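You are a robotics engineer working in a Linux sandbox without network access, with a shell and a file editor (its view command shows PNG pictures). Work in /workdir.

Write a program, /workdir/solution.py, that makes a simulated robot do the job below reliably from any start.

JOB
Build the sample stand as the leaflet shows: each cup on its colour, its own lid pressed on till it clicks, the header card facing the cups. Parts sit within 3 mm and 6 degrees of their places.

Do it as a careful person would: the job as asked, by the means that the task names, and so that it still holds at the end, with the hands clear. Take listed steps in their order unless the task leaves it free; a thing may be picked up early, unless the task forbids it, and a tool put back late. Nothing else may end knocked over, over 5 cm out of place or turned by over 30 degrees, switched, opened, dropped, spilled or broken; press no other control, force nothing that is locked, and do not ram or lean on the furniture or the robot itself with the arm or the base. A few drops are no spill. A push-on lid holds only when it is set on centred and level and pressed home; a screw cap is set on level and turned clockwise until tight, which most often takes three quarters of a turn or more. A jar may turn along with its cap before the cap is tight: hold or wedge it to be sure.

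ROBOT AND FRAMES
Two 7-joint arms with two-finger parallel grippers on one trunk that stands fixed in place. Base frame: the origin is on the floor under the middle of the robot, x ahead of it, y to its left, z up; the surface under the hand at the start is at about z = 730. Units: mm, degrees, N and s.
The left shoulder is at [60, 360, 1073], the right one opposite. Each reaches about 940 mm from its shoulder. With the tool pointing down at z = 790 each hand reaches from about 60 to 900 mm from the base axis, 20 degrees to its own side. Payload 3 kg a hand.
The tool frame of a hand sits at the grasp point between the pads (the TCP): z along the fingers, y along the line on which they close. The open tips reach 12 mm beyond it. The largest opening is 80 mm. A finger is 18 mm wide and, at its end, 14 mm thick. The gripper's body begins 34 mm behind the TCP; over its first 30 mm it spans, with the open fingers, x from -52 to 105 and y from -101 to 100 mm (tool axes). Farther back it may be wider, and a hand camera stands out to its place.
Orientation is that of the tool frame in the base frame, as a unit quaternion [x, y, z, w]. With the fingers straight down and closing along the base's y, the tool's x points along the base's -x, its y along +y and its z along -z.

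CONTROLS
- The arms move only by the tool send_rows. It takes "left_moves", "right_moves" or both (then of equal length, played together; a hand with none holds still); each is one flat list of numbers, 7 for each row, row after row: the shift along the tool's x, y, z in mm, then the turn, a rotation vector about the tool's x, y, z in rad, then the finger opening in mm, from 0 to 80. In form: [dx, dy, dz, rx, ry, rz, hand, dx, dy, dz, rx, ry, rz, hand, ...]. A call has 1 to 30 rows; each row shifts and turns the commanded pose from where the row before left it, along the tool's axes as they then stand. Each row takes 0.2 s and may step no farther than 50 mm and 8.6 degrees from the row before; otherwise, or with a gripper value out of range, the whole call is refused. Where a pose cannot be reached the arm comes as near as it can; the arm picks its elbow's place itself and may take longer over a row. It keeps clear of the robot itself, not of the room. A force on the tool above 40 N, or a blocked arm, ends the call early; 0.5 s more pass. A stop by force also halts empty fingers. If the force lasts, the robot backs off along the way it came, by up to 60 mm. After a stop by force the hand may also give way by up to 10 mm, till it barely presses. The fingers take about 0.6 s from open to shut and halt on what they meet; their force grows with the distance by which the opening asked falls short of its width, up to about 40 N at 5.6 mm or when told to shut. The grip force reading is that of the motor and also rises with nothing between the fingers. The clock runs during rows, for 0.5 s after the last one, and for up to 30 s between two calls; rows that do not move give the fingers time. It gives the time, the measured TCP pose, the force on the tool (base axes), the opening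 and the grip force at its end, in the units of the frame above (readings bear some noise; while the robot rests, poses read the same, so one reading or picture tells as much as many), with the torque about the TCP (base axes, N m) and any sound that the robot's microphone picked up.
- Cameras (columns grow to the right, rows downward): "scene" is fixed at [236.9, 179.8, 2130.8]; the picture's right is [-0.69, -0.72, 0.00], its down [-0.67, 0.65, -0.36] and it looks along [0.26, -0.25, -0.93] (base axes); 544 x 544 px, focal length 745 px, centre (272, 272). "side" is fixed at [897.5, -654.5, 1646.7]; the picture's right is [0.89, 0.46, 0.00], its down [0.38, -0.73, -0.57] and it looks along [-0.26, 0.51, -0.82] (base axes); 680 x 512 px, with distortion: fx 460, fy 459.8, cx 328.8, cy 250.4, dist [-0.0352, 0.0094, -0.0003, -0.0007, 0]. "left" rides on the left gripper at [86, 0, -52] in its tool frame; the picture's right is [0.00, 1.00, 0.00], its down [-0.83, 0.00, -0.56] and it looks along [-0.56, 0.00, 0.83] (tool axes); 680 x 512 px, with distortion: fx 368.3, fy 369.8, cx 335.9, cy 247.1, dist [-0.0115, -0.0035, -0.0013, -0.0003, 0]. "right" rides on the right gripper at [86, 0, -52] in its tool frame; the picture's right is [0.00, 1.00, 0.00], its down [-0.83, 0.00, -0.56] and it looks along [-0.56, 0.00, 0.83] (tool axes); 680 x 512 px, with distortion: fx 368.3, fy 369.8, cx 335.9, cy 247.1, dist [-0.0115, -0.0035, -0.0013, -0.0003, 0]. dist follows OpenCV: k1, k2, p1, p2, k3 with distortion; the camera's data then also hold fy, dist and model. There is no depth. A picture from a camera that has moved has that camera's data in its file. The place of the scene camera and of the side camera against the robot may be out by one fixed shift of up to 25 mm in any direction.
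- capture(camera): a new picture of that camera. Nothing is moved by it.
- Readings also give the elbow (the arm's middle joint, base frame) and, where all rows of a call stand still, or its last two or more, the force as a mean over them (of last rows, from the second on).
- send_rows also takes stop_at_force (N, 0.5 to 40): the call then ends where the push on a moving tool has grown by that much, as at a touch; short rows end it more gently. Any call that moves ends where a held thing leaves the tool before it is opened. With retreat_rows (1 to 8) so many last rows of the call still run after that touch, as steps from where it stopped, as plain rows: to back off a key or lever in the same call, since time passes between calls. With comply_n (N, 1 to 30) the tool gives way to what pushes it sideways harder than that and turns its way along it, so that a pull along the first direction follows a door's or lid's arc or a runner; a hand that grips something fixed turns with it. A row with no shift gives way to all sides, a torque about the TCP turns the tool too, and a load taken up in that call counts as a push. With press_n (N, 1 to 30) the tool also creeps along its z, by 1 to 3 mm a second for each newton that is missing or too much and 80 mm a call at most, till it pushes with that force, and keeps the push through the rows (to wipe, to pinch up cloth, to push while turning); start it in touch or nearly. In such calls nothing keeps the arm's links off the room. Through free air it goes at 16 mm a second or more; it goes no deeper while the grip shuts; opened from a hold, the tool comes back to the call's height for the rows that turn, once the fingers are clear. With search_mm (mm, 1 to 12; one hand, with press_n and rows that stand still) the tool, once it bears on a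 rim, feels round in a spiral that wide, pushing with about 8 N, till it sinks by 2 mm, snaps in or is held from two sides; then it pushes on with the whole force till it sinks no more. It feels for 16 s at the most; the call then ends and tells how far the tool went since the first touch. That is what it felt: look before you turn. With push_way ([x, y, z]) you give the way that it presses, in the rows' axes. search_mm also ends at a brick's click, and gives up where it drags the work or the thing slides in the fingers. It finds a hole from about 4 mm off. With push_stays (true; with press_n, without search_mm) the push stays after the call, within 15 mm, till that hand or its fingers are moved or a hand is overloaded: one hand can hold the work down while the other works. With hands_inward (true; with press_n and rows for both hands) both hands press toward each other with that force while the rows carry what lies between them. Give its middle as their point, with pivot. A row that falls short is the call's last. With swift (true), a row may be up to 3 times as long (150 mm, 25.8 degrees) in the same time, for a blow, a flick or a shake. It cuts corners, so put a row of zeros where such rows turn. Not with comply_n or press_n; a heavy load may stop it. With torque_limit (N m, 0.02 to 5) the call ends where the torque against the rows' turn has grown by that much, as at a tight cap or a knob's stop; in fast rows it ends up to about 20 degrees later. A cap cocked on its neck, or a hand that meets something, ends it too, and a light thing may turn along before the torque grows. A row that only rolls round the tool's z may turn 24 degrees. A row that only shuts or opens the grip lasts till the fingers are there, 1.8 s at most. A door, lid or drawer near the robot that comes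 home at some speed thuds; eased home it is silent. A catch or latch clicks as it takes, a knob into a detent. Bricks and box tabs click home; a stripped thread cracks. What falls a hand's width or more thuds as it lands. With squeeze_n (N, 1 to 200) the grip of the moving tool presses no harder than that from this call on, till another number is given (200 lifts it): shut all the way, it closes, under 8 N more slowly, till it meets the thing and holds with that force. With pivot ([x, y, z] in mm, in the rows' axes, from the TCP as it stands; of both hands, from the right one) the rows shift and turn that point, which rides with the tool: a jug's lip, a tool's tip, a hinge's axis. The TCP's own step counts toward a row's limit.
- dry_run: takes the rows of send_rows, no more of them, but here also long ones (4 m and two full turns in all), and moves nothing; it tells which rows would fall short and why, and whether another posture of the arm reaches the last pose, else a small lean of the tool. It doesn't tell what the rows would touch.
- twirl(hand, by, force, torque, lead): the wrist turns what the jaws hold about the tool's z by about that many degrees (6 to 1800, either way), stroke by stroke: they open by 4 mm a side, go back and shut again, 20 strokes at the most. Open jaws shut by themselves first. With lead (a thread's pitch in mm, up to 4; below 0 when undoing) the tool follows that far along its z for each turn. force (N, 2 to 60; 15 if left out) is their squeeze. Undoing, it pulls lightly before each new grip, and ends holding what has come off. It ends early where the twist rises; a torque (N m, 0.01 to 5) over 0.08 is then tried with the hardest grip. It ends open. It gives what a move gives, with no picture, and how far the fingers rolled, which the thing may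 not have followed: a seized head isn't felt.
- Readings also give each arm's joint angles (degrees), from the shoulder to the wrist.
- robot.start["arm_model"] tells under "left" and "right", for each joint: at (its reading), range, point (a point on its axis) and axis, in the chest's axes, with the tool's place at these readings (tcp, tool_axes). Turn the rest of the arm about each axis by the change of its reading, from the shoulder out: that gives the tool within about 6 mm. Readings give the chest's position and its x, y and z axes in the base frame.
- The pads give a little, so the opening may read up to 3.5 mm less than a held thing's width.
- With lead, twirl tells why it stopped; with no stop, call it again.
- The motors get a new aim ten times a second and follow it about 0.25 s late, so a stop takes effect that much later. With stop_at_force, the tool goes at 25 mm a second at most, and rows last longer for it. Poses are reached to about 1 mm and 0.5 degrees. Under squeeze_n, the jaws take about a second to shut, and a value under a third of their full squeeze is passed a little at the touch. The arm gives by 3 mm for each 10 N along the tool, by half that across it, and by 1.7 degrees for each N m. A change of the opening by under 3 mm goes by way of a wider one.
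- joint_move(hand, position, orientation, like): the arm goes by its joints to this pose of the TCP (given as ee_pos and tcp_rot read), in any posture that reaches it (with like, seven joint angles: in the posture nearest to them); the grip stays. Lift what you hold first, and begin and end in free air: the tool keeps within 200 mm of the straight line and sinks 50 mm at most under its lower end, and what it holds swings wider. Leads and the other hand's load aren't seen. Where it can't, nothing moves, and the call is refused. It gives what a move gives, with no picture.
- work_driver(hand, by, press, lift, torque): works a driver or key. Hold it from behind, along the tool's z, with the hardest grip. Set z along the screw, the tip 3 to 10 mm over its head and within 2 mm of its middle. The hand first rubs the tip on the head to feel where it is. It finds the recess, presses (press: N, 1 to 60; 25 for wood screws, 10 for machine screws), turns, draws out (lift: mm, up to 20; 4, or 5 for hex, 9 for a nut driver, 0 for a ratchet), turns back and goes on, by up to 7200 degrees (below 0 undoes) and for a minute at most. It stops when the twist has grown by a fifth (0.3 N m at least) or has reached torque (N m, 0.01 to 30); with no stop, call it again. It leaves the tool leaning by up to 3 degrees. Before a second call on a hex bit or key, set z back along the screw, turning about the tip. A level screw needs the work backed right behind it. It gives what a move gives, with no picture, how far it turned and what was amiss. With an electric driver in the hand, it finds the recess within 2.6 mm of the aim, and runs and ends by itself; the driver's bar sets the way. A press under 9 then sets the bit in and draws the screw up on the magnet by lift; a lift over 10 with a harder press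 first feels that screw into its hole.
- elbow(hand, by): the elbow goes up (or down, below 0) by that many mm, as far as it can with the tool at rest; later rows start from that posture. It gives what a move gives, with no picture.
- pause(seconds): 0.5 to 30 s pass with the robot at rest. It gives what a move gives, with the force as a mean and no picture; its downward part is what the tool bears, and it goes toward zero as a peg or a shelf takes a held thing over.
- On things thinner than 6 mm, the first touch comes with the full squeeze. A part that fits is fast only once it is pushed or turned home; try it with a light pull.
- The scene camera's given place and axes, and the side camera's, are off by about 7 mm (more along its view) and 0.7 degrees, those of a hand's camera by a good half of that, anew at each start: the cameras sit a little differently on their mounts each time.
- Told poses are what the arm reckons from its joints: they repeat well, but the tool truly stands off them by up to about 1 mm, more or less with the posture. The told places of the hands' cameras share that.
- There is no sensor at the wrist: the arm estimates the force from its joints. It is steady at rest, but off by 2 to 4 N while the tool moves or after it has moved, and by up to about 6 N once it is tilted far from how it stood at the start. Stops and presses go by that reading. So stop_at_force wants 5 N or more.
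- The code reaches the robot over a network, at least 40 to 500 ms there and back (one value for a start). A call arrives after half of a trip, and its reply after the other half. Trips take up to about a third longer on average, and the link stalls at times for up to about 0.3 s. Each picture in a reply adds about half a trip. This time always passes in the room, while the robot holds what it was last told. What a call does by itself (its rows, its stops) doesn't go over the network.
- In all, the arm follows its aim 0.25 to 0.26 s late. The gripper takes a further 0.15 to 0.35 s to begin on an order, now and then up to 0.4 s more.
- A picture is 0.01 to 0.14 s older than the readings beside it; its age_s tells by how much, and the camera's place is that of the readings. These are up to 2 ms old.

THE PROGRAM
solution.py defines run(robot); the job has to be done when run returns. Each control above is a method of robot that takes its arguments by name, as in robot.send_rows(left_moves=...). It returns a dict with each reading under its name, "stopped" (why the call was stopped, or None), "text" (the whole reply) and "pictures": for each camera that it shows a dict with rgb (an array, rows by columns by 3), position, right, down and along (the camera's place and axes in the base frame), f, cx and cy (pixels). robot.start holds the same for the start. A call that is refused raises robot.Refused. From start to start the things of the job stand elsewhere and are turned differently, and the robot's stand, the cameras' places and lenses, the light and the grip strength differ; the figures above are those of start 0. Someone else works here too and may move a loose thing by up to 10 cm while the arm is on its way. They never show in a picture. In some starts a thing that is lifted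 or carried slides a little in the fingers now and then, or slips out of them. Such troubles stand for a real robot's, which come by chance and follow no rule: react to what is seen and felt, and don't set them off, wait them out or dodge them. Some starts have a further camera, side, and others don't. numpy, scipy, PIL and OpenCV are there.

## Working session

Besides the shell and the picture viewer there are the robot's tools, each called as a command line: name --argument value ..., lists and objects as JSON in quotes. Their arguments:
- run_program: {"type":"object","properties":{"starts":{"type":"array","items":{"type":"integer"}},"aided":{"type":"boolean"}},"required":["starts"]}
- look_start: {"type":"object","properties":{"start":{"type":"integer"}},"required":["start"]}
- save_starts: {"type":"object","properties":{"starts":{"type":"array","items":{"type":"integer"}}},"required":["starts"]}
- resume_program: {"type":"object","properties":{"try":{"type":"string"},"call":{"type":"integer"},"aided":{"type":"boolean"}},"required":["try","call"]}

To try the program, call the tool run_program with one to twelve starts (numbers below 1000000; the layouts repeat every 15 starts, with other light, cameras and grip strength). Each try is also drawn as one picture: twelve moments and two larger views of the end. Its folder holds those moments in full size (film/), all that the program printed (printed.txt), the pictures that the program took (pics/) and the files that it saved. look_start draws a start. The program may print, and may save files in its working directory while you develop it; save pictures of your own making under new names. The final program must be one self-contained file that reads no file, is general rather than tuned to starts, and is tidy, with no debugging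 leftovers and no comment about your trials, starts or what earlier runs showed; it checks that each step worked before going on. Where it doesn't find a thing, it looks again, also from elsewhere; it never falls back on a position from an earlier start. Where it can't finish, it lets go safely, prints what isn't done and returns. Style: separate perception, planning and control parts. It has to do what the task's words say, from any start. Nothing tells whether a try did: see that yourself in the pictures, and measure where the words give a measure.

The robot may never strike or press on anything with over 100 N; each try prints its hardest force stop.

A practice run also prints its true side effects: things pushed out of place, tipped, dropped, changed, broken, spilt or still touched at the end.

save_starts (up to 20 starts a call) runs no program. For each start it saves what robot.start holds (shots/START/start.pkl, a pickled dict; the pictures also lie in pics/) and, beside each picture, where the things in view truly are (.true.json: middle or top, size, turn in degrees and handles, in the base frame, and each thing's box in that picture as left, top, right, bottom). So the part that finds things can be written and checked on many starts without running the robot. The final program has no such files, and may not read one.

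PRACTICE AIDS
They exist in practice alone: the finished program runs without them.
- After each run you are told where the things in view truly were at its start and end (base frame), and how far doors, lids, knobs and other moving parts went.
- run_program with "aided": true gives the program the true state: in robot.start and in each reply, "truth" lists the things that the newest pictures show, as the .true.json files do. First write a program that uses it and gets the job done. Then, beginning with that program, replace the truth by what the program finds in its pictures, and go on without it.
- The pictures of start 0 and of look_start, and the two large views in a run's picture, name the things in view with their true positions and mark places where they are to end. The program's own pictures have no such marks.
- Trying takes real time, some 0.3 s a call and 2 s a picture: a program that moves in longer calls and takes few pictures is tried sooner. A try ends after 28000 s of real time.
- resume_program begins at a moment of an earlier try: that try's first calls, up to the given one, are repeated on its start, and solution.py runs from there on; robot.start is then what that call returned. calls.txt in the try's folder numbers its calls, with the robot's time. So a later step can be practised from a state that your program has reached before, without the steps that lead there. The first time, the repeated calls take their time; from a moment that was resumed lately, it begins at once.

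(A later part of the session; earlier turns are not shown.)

```bash
cd /workdir; ls; wc -l src/*.py; cat dev/build.sh; cat src/a_geom.py src/b_parts.py
```

```text
__pycache__
dev
pics
runs
shots
solution.py
src
src_v1
start0
  265 src/a_geom.py
  203 src/b_parts.py
  343 src/c_vision.py
  211 src/d_detect.py
  344 src/e_plan.py
  149 src/f_control.py
  335 src/g_job.py
  141 src/h_steps.py
 1991 total
#!/bin/bash
# build.sh [extra dev file]: concatenates the modules
cd /workdir; cat src/[a-y]_*.py > dev/core.py
if [ -n "$1" ]; then cat dev/core.py "$@" > solution.py; else cp dev/core.py solution.py; fi
python3 -m py_compile solution.py
"""Builds the cup sample stand: uprights, shelf, pegs, cups, lids and header card.

Units are mm, degrees, N and s. A pose is a 4 x 4 matrix in the robot's base frame.
"""
import itertools
import re
from collections import Counter
from dataclasses import dataclass
from functools import cached_property

import cv2
import numpy as np
from scipy import ndimage
from scipy.spatial.transform import Rotation


# ======================================================================================
# Geometry
# ======================================================================================

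def shift(x=0.0, y=0.0, z=0.0):
    pose = np.eye(4)
    pose[:3, 3] = x, y, z
    return pose


def turn(axis, degrees):
    a, b = {'x': (1, 2), 'y': (2, 0), 'z': (0, 1)}[axis]
    c, s = np.cos(np.radians(degrees)), np.sin(np.radians(degrees))
    pose = np.eye(4)
    pose[a, a], pose[a, b], pose[b, a], pose[b, b] = c, -s, s, c
    return pose


def flat(x, y, z, yaw=0.0):
    return shift(x, y, z) @ turn('z', yaw)


def twist(v):
    """The pose of a shift v[:3] with a rotation vector v[3:] in degrees."""
    pose = shift(*v[:3])
    pose[:3, :3] = cv2.Rodrigues(np.radians(np.asarray(v[3:], float)))[0]
    return pose


def untwist(pose):
    return np.r_[pose[:3, 3], Rotation.from_matrix(pose[:3, :3]).as_rotvec(degrees=True)]


def inverse(pose):
    out = np.eye(4)
    out[:3, :3] = pose[:3, :3].T
    out[:3, 3] = -pose[:3, :3].T @ pose[:3, 3]
    return out


def apply(pose, points):
    return np.asarray(points, float) @ pose[:3, :3].T + pose[:3, 3]


def yaw_of(pose):
    return np.degrees(np.arctan2(pose[1, 0] - pose[0, 1], pose[0, 0] + pose[1, 1]))


def tilt_of(pose):
    return np.degrees(np.arccos(np.clip(pose[2, 2], -1, 1)))


def wrap(degrees, period=360.0):
    return (degrees + period / 2) % period - period / 2


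def gap(a, b):
    """Distance and angle between two poses."""
    v = untwist(inverse(a) @ b)
    return np.linalg.norm(v[:3]), np.linalg.norm(v[3:])


def ring(radius, z, count, x=0.0, y=0.0):
    angles = np.arange(count) * 2 * np.pi / count
    return np.c_[x + radius * np.cos(angles), y + radius * np.sin(angles), np.full(count, z)]


def lattice(xs, ys, zs):
    return np.array(list(itertools.product(xs, ys, zs)), float)


class Convex:
    """A convex solid: the points p with normals @ p <= offsets."""

    def __init__(self, normals, offsets, corners):
        self.normals, self.offsets = np.array(normals, float), np.array(offsets, float)
        self.corners = np.array(corners, float)

    @classmethod
    def box(cls, xs, ys, zs):
        lo, hi = np.array([sorted(xs), sorted(ys), sorted(zs)]).T
        return cls(np.r_[np.eye(3), -np.eye(3)], np.r_[hi, -lo], lattice(xs, ys, zs))

    @classmethod
    def cone(cls, x, y, zs, radii, outer=False, sides=24):
        """A cut cone as a prism, drawn inside the circle or, with outer, round it."""
        around = ring(1, 0, sides)[:, :2]
        r0, r1 = np.array(radii) * (1.0 if outer else np.cos(np.pi / sides))
        slope = (r1 - r0) / (zs[1] - zs[0])
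        scale = 1 / np.hypot(1, slope)
        normals = np.r_[np.c_[around, np.full(sides, -slope)] * scale, [[0, 0, 1], [0, 0, -1]]]
        offsets = np.r_[(around @ [x, y] + r0 - slope * zs[0]) * scale, zs[1], -zs[0]]
        corners = np.vstack([ring(r, z, sides, x, y) for r, z in zip(radii, zs)])
        return cls(normals, offsets, corners)

    def moved(self, pose):
        normals = self.normals @ pose[:3, :3].T
        return Convex(normals, self.offsets + normals @ pose[:3, 3], apply(pose, self.corners))

    def crossing(self, points, rays, grow):
        """The stretch of t in which points + t * rays lies in the solid, grown by so much."""
        room = self.offsets + grow - points @ self.normals.T
        rate = rays @ self.normals.T
        t = room / np.where(np.abs(rate) < 1e-9, 1e-9, rate)
        leaving = rate > -1e-9
        return np.where(leaving, -np.inf, t).max(1), np.where(leaving, t, np.inf).min(1)

    def distance(self, points):
        """A lower bound of the distance from the solid, below zero inside it."""
        return (points @ self.normals.T - self.offsets).max(-1)


class Shape:
    """A thing's solids with their hollows, and the edges and colours that a picture shows of it.
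    It looks the same after a turn by its period (0 if it is round), and stands so high above the table.
    A doubtful share of its patches of colour may look wrong."""

    def __init__(self, spacing=2.0, period=360, stand=0.0):
        self.spacing, self.period, self.stand = spacing, period, stand
        self.doubtful = 0.0
        self.solids, self.cones, self.tubes, self.patches, self.marks = [], [], [], [], []
        self.points, self.tangents = np.zeros((0, 3)), np.zeros((0, 3))

    def paint(self, tint, spots, wanted=True):
        """Spots that show this tint or, if it is not wanted, anything else."""
        self.patches.append((tint, np.array(list(spots), float), wanted))

    def mark(self, tint, point, area):
        """A patch of colour by which the thing can be picked out."""
        self.marks.append((tint, np.array(point, float), area))

    def solid(self, body, *hollows):
        self.solids.append((body, hollows))

    def line(self, a, b):
        a, b = np.array(a, float), np.array(b, float)
        length = np.linalg.norm(b - a)
        count = max(2, int(length / self.spacing + 0.37))
        inset = min(1.2, length / 4) / length
        self.points = np.r_[self.points, a + np.linspace(inset, 1 - inset, count)[:, None] * (b - a)]
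        self.tangents = np.r_[self.tangents, np.tile((b - a) / length, (count, 1))]

    def outline(self, xs, ys, zs):
        """The edges of a box, or of a rectangle where one of the spans is a single value."""
        for a, b in itertools.combinations(itertools.product(xs, ys, zs), 2):
            if np.count_nonzero(np.subtract(a, b)) == 1:
                self.line(a, b)

    def circle(self, x, y, z, radius, count=48):
        self.points = np.r_[self.points, ring(radius, z, count, x, y)]
        self.tangents = np.r_[self.tangents, np.cross([0, 0, 1], ring(1, 0, count))]

    def cone(self, zs, radii, *hollows):
        self.solid(Convex.cone(0, 0, zs, radii), *hollows)
        self.cones.append((zs, radii))

    def tube(self, z, radius, thickness):
        """A rolled rim."""
        core = Shape()
        core.circle(0, 0, z, radius, 56)
        self.tubes.append((core, thickness))

    def edges(self, eye):
        """Edge points and tangents, with the silhouettes of round bodies as seen from the eye, and which
        of them belong to a rim: those run so that the bright rim is always on the same side."""
        points, tangents = [self.points], [self.tangents]
        for core, thickness in self.tubes:
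            across = np.cross(core.tangents, eye - core.points)
            across *= thickness / np.linalg.norm(across, axis=1, keepdims=True)
            points += [core.points + across, core.points - across]
            tangents += [core.tangents, -core.tangents]
        first, last = len(self.points), sum(map(len, points))
        for (z0, z1), (r0, r1) in self.cones:
            level = r0 + (r1 - r0) / (z1 - z0) * (eye[2] - z0)
            spread = np.arccos(np.clip(level / max(np.hypot(*eye[:2]), 1e-6), -1, 1))
            for angle in np.arctan2(eye[1], eye[0]) + np.array([spread, -spread]):
                a, b = (np.array([r * np.cos(angle), r * np.sin(angle), z]) for r, z in ((r0, z0), (r1, z1)))
                steps = np.linspace(0.15, 0.85, max(2, int((z1 - z0) / self.spacing + 0.37)))
                points.append(a + steps[:, None] * (b - a))
                tangents.append(np.tile((b - a) / np.linalg.norm(b - a), (len(steps), 1)))
        index = np.arange(sum(map(len, points)))
        return np.vstack(points), np.vstack(tangents), (index >= first) & (index < last)

    def faces(self, points, eye):
        """Which points on or by the shape the eye sees, and not at a grazing angle."""
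        rays = (eye - points) / np.linalg.norm(eye - points, axis=1, keepdims=True)
        return ~self.hides(points, eye, -0.4) & (self.distance(points + 6 * rays) > 2.2)

    def hides(self, points, eye, grow=-0.08):
        """Which of the points (in the shape's frame) lie behind the shape for the eye."""
        rays = eye - points
        hidden = np.zeros(len(points), bool)
        for body, hollows in self.solids:
            enter, leave = body.crossing(points, rays, grow)
            enter, leave = np.maximum(enter, 0), np.minimum(leave, 1)
            hit = np.flatnonzero((enter < leave) & ~hidden)
            for hollow in hollows:
                first, last = hollow.crossing(points[hit], rays[hit], -grow)
                hit = hit[(first > enter[hit]) | (last < leave[hit])]
            hidden[hit] = True
        return hidden

    def distance(self, points):
        return np.min([body.distance(points) for body, _ in self.solids], axis=0)

    def corners(self):
        return np.vstack([body.corners for body, _ in self.solids] + [core.points for core, _ in self.tubes])



class Group(Shape):
    """Shapes that are fixed to each other, given as (shape, pose) pairs."""

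    def __init__(self, members):
        super().__init__()
        self.members, self.doubtful = members, 0.3 if len(members) > 1 else 0.0
        for shape, pose in members:
            for body, hollows in shape.solids:
                self.solid(body.moved(pose), *(hollow.moved(pose) for hollow in hollows))
            for tint, point, area in shape.marks:
                self.mark(tint, apply(pose, point), area)
        for shape, pose in members:
            for tint, spots, wanted in shape.patches:
                spots = apply(pose, spots)
                spots = spots[~self.hides(spots, np.array([0, 0, 3000]), -0.4)]
                if wanted and tint != 'table' and len(spots) > 4:
                    self.paint(tint, spots)

    def edges(self, eye):
        found = []
        for shape, pose in self.members:
            points, tangents, rims = shape.edges(apply(inverse(pose), eye))
            found.append((apply(pose, points), tangents @ pose[:3, :3].T, rims))
        return [np.concatenate(column) for column in zip(*found)]


class Squeezed(Shape):
    """A soft shape, pressed together along its y to a share of its width."""

    def __init__(self, shape, share):
        super().__init__()
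        self.shape, self.scale = shape, np.array([1.0, share, 1.0])

    def edges(self, eye):
        points, tangents, rims = self.shape.edges(eye / self.scale)
        return points * self.scale, tangents * self.scale, rims

    def hides(self, points, eye, grow=-0.08):
        return self.shape.hides(points / self.scale, eye / self.scale, grow)

# ======================================================================================
# The kit: each part's shape in its own frame, with z up from its underside
# ======================================================================================

COLOURS = ('yellow', 'green', 'red', 'blue', 'black')
DOT_X = dict(zip(COLOURS, (-132.15, -74.05, -11.25, 55.3, 124.6)))
DOT_RADIUS = dict(zip(COLOURS, (18.9, 20.7, 22.8, 23.4, 23.9)))
HOLE_RADIUS = dict(zip(COLOURS, (18.1, 19.9, 22.0, 22.7, 23.3)))
CUP_HEIGHT = dict(zip(COLOURS, (42.0, 47.0, 50.0, 56.0, 64.0)))
CUP_RADIUS = dict(zip(COLOURS, (20.4, 22.7, 25.0, 26.4, 28.0)))
CUP_FOOT = dict(zip(COLOURS, (15.0, 16.85, 18.7, 19.5, 20.1)))
LID_RADIUS = dict(zip(COLOURS, (21.9, 24.2, 26.7, 27.9, 29.5)))
LID_HEIGHT, LID_SKIRT, LID_OVERLAP = 13.9, 5.2, 4.0
BASE_TOP, ROW_Y, MORTISE_X, MORTISE_FLOOR = 21.9, -6.95, 175.95, 10.2
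SLOT_Y, SLOT_FLOOR = 34.1, 10.0
SHOULDER, UPRIGHT_HEIGHT, CROSS_HOLE_Z = 27.6, 54.7, 42.1
SHELF_THICKNESS = 8.8
SHELF_TOP = MORTISE_FLOOR + SHOULDER + SHELF_THICKNESS
PEG_SIDE, PEG_HALF = 8.8, 27.9
CARD_HEIGHT, CARD_BAND, CARD_SEAT = 114.5, 57.0, 6.1
HOLDER_HALF, HOLDER_TOP = 25.0, 21.0


def span(half, middle=0.0):
    return middle - half, middle + half


def base_shape():
    shape = Shape(4.0)
    pockets = [(span(9.5, x), span(24.5, ROW_Y), MORTISE_FLOOR) for x in span(MORTISE_X)]
    pockets.append((span(80.85), span(2.95, SLOT_Y), SLOT_FLOOR))
    shape.outline(span(197.85), span(46.85), (BASE_TOP,))
    for colour in COLOURS:
        shape.circle(DOT_X[colour], ROW_Y, BASE_TOP, DOT_RADIUS[colour])
        shape.paint(colour, ring(DOT_RADIUS[colour] - 5, BASE_TOP, 8, DOT_X[colour], ROW_Y))
        if colour != 'black':
            shape.mark(colour, (DOT_X[colour], ROW_Y, BASE_TOP), np.pi * DOT_RADIUS[colour] ** 2)
    shape.paint('wood', lattice(range(-180, 181, 30), (-39, 25, 42), [BASE_TOP]))
    shape.spacing = 2.0
    for xs, ys, _ in pockets:
        shape.outline(xs, ys, (BASE_TOP,))
    shape.solid(Convex.box(span(197.85), span(46.85), (0, BASE_TOP)),
                *(Convex.box(xs, ys, (floor, BASE_TOP + 3)) for xs, ys, floor in pockets))
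    return shape


def shelf_shape():
    shape = Shape(3.0)
    faces, through = (0, SHELF_THICKNESS), (-3, SHELF_THICKNESS + 3)
    shape.outline(span(194.85), span(28.9), faces)
    hollows = []
    for x in span(MORTISE_X):
        shape.outline(span(10.0, x), span(11.5), faces)
        hollows.append(Convex.box(span(10.0, x), span(11.5), through))
    for colour in COLOURS:
        for z in faces:
            shape.circle(DOT_X[colour], 0, z, HOLE_RADIUS[colour], 40)
        hollows.append(Convex.cone(DOT_X[colour], 0, through, [HOLE_RADIUS[colour]] * 2, outer=True))
        shape.mark('shaded mat', (DOT_X[colour], 0, SHELF_THICKNESS / 2), 0.9 * np.pi * HOLE_RADIUS[colour] ** 2)
    shape.solid(Convex.box(span(194.85), span(28.9), faces), *hollows)
    webs = [-157, -104, -44, 22, 90, 157]
    shape.paint('shelf', lattice(webs, (-24, -12, 0, 12, 24), [SHELF_THICKNESS]))
    shape.paint('shelf', lattice(span(184), span(21), [SHELF_THICKNESS]))
    shape.paint('shelf', np.vstack([ring(HOLE_RADIUS[c] - 6, 6, 6, DOT_X[c]) for c in COLOURS]), False)
    shape.paint('shelf', np.r_[lattice(webs, span(37), [0]), lattice(span(205), (-15, 0, 15), [0])], False)
    return shape


def upright_shape():
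    shape = Shape(1.8, 180)
    thick, foot, tenon = 8.8, 23.75, 10.85
    profile = [(-foot, 0), (foot, 0), (foot, SHOULDER), (tenon, SHOULDER), (tenon, UPRIGHT_HEIGHT),
               (-tenon, UPRIGHT_HEIGHT), (-tenon, SHOULDER), (-foot, SHOULDER)]
    for a, b in zip(profile, profile[1:] + profile[:1]):
        shape.line((-thick, *a), (thick, *a))
        for x in span(thick):
            shape.line((x, *a), (x, *b))
    for y in span(tenon):
        shape.outline(span(5.3), (y,), span(5.25, CROSS_HOLE_Z))
    shape.solid(Convex.box(span(thick), span(foot), (0, SHOULDER)))
    shape.solid(Convex.box(span(thick), span(tenon), (0, UPRIGHT_HEIGHT)),
                Convex.box(span(5.3), span(tenon + 3), span(5.25, CROSS_HOLE_Z)))
    shape.paint('wood', lattice(span(6.5), (-21, -15, 15, 21), [SHOULDER]))
    shape.paint('wood', lattice(span(6.5), (-8, 0, 8), [UPRIGHT_HEIGHT]))
    shape.paint('wood', np.r_[lattice(span(thick), (-20, 0, 20), [5]), lattice(span(6), span(foot), [5])])
    shape.paint('table', np.r_[lattice(span(15), (-20, 0, 20), [0]), lattice(span(6), span(30), [0])])
    shape.mark('wood', (0, 0, 25), 1700)
    return shape


def peg_shape():
    shape = Shape(1.3, 180)
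    half, nose, straight = PEG_SIDE / 2, 3.2, PEG_HALF - 3.1
    for x, z in itertools.product((-1, 1), repeat=2):
        shape.line((x * half, -straight, half + z * half), (x * half, straight, half + z * half))
        for y in (-1, 1):
            shape.line((x * half, y * straight, half + z * half), (x * nose, y * PEG_HALF, half + z * nose))
    for y in span(PEG_HALF):
        shape.outline(span(nose), (y,), span(nose, half))
    shape.solid(Convex.box(span(half), span(straight), (0, PEG_SIDE)))
    shape.solid(Convex.box(span(nose), span(PEG_HALF), span(nose, half)))
    shape.paint('peg', lattice(span(2), range(-24, 25, 6), [PEG_SIDE]))
    shape.paint('table', np.r_[lattice(span(11), (-24, -12, 0, 12, 24), [0]), lattice(span(2), span(34), [0])])
    shape.mark('peg', (0, 0, half), 620)
    return shape


def cup_wall(colour, z):
    """The radius of a cup's wall at a height."""
    return np.interp(z, (0, CUP_HEIGHT[colour] - 2.5), (CUP_FOOT[colour], CUP_RADIUS[colour] - 1.4))


def cup_shape(colour):
    shape = Shape(2.5, 0)
    height, radius = CUP_HEIGHT[colour], CUP_RADIUS[colour]
    for z in (0, 0.355 * height, 0.662 * height):
        shape.circle(0, 0, z, cup_wall(colour, z), 40)
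    shape.tube(height - 0.9, radius - 0.95, 0.95)
    shape.cone((0, height - 2.5), (CUP_FOOT[colour], cup_wall(colour, height)))
    shape.paint('paper', np.r_[ring(radius - 3.5, height, 16), ring(radius / 2, height, 6)])
    shape.paint('ink' if colour == 'black' else colour, ring(cup_wall(colour, 0.18 * height), 0.18 * height, 24))
    shape.paint('table', ring(radius + 8, 0, 16))
    shape.mark('paper', (0, 0, height - 2), np.pi * radius ** 2)
    return shape


def lid_shape(colour):
    shape = Shape(2.5, 0)
    radius = LID_RADIUS[colour]
    neck, crown = radius - 3.45, radius - 4.15
    for z, r in ((0, radius), (LID_SKIRT, radius), (LID_SKIRT, neck), (LID_HEIGHT, crown)):
        shape.circle(0, 0, z, r, 56)
    shape.cone((0, LID_SKIRT), (radius, radius))
    shape.cone((LID_SKIRT, LID_HEIGHT), (neck, crown))
    shape.paint(colour, np.r_[ring(crown - 1.5, LID_HEIGHT, 16), ring(crown / 2, LID_HEIGHT, 6)])
    shape.paint('table', ring(radius + 6, 0, 16))
    shape.mark(colour, (0, 0, LID_HEIGHT / 2), np.pi * radius ** 2)
    return shape


def card_shape():
    """The header card; its print faces -y."""
    shape = Shape(3.0, stand=CARD_SEAT)
    size = span(79.7), span(2.5), (0, CARD_HEIGHT)
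    shape.outline(*size)
    shape.line((-79.7, -2.5, CARD_BAND), (79.7, -2.5, CARD_BAND))
    shape.solid(Convex.box(*size))
    shape.paint('teal', lattice(range(-75, 76, 25), [-2.5], (CARD_BAND + 4, CARD_HEIGHT - 4)))
    shape.paint('pale', lattice(range(-75, 76, 25), [-2.5], (CARD_BAND - 5, 34)))
    shape.paint('teal', lattice(span(87), [-2.5], (65, 85, 105)), False)
    shape.paint('wood', lattice((-34, -17, 0, 17, 34), (-15, -8), [HOLDER_TOP - CARD_SEAT]))
    shape.mark('teal', (0, -2.5, (CARD_BAND + CARD_HEIGHT) / 2), 11000)
    shape.mark('wood', (0, -14, 10), 3000)
    return shape


def holder_shape():
    """The wooden foot in which the card stands at first."""
    shape = Shape(2.5)
    blocks = [(span(HOLDER_HALF), (0, CARD_SEAT))] + [((y * 3.0, y * 19.0), (CARD_SEAT, HOLDER_TOP)) for y in (-1, 1)]
    for ys, zs in blocks:
        shape.outline(span(39.9), ys, zs)
        shape.solid(Convex.box(span(39.9), ys, zs))
    return shape


def finger_shape(opening):
    """The two fingers in the tool frame, with the edges that the hand's own camera sees."""
    shape = Shape(1.0)
    front, tip, heel = 9.6, 9.4, -4.8
    for side in (-1, 1):
        face, inner, back, outer = (side * (opening / 2 + y) for y in (-0.5, 2.5, 8.85, 13.6))
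        shape.line((front, inner, tip), (front, back, tip))
        shape.line((front, back, tip - 1), (front, back, heel))
        shape.line((front, outer, tip - 2), (front, outer, heel))
        shape.line((-front, inner, heel), (-front, back, heel))
        shape.line((-front, back, heel), (front, back, heel))
        shape.solid(Convex.box(span(9.8), (face, outer + side), (heel - 0.5, 11)))
        shape.solid(Convex.box(span(11), (back - side, side * (opening / 2 + 27)), (-36, heel)))
    return shape


@dataclass(eq=False)
class Thing:
    """A part with the pose at which it was last seen, or None while that is not known."""
    kind: str
    shape: Shape
    colour: str = ''
    pose: np.ndarray = None
    seat: np.ndarray = None

    def __post_init__(self):
        corners = self.shape.corners()
        self.centre = (corners.min(0) + corners.max(0)) / 2
        self.radius = np.linalg.norm(corners - self.centre, axis=1).max()

    def __str__(self):
        return f'{self.colour} {self.kind}'.strip()

    @property
    def middle(self):
        return apply(self.pose, self.centre)
```

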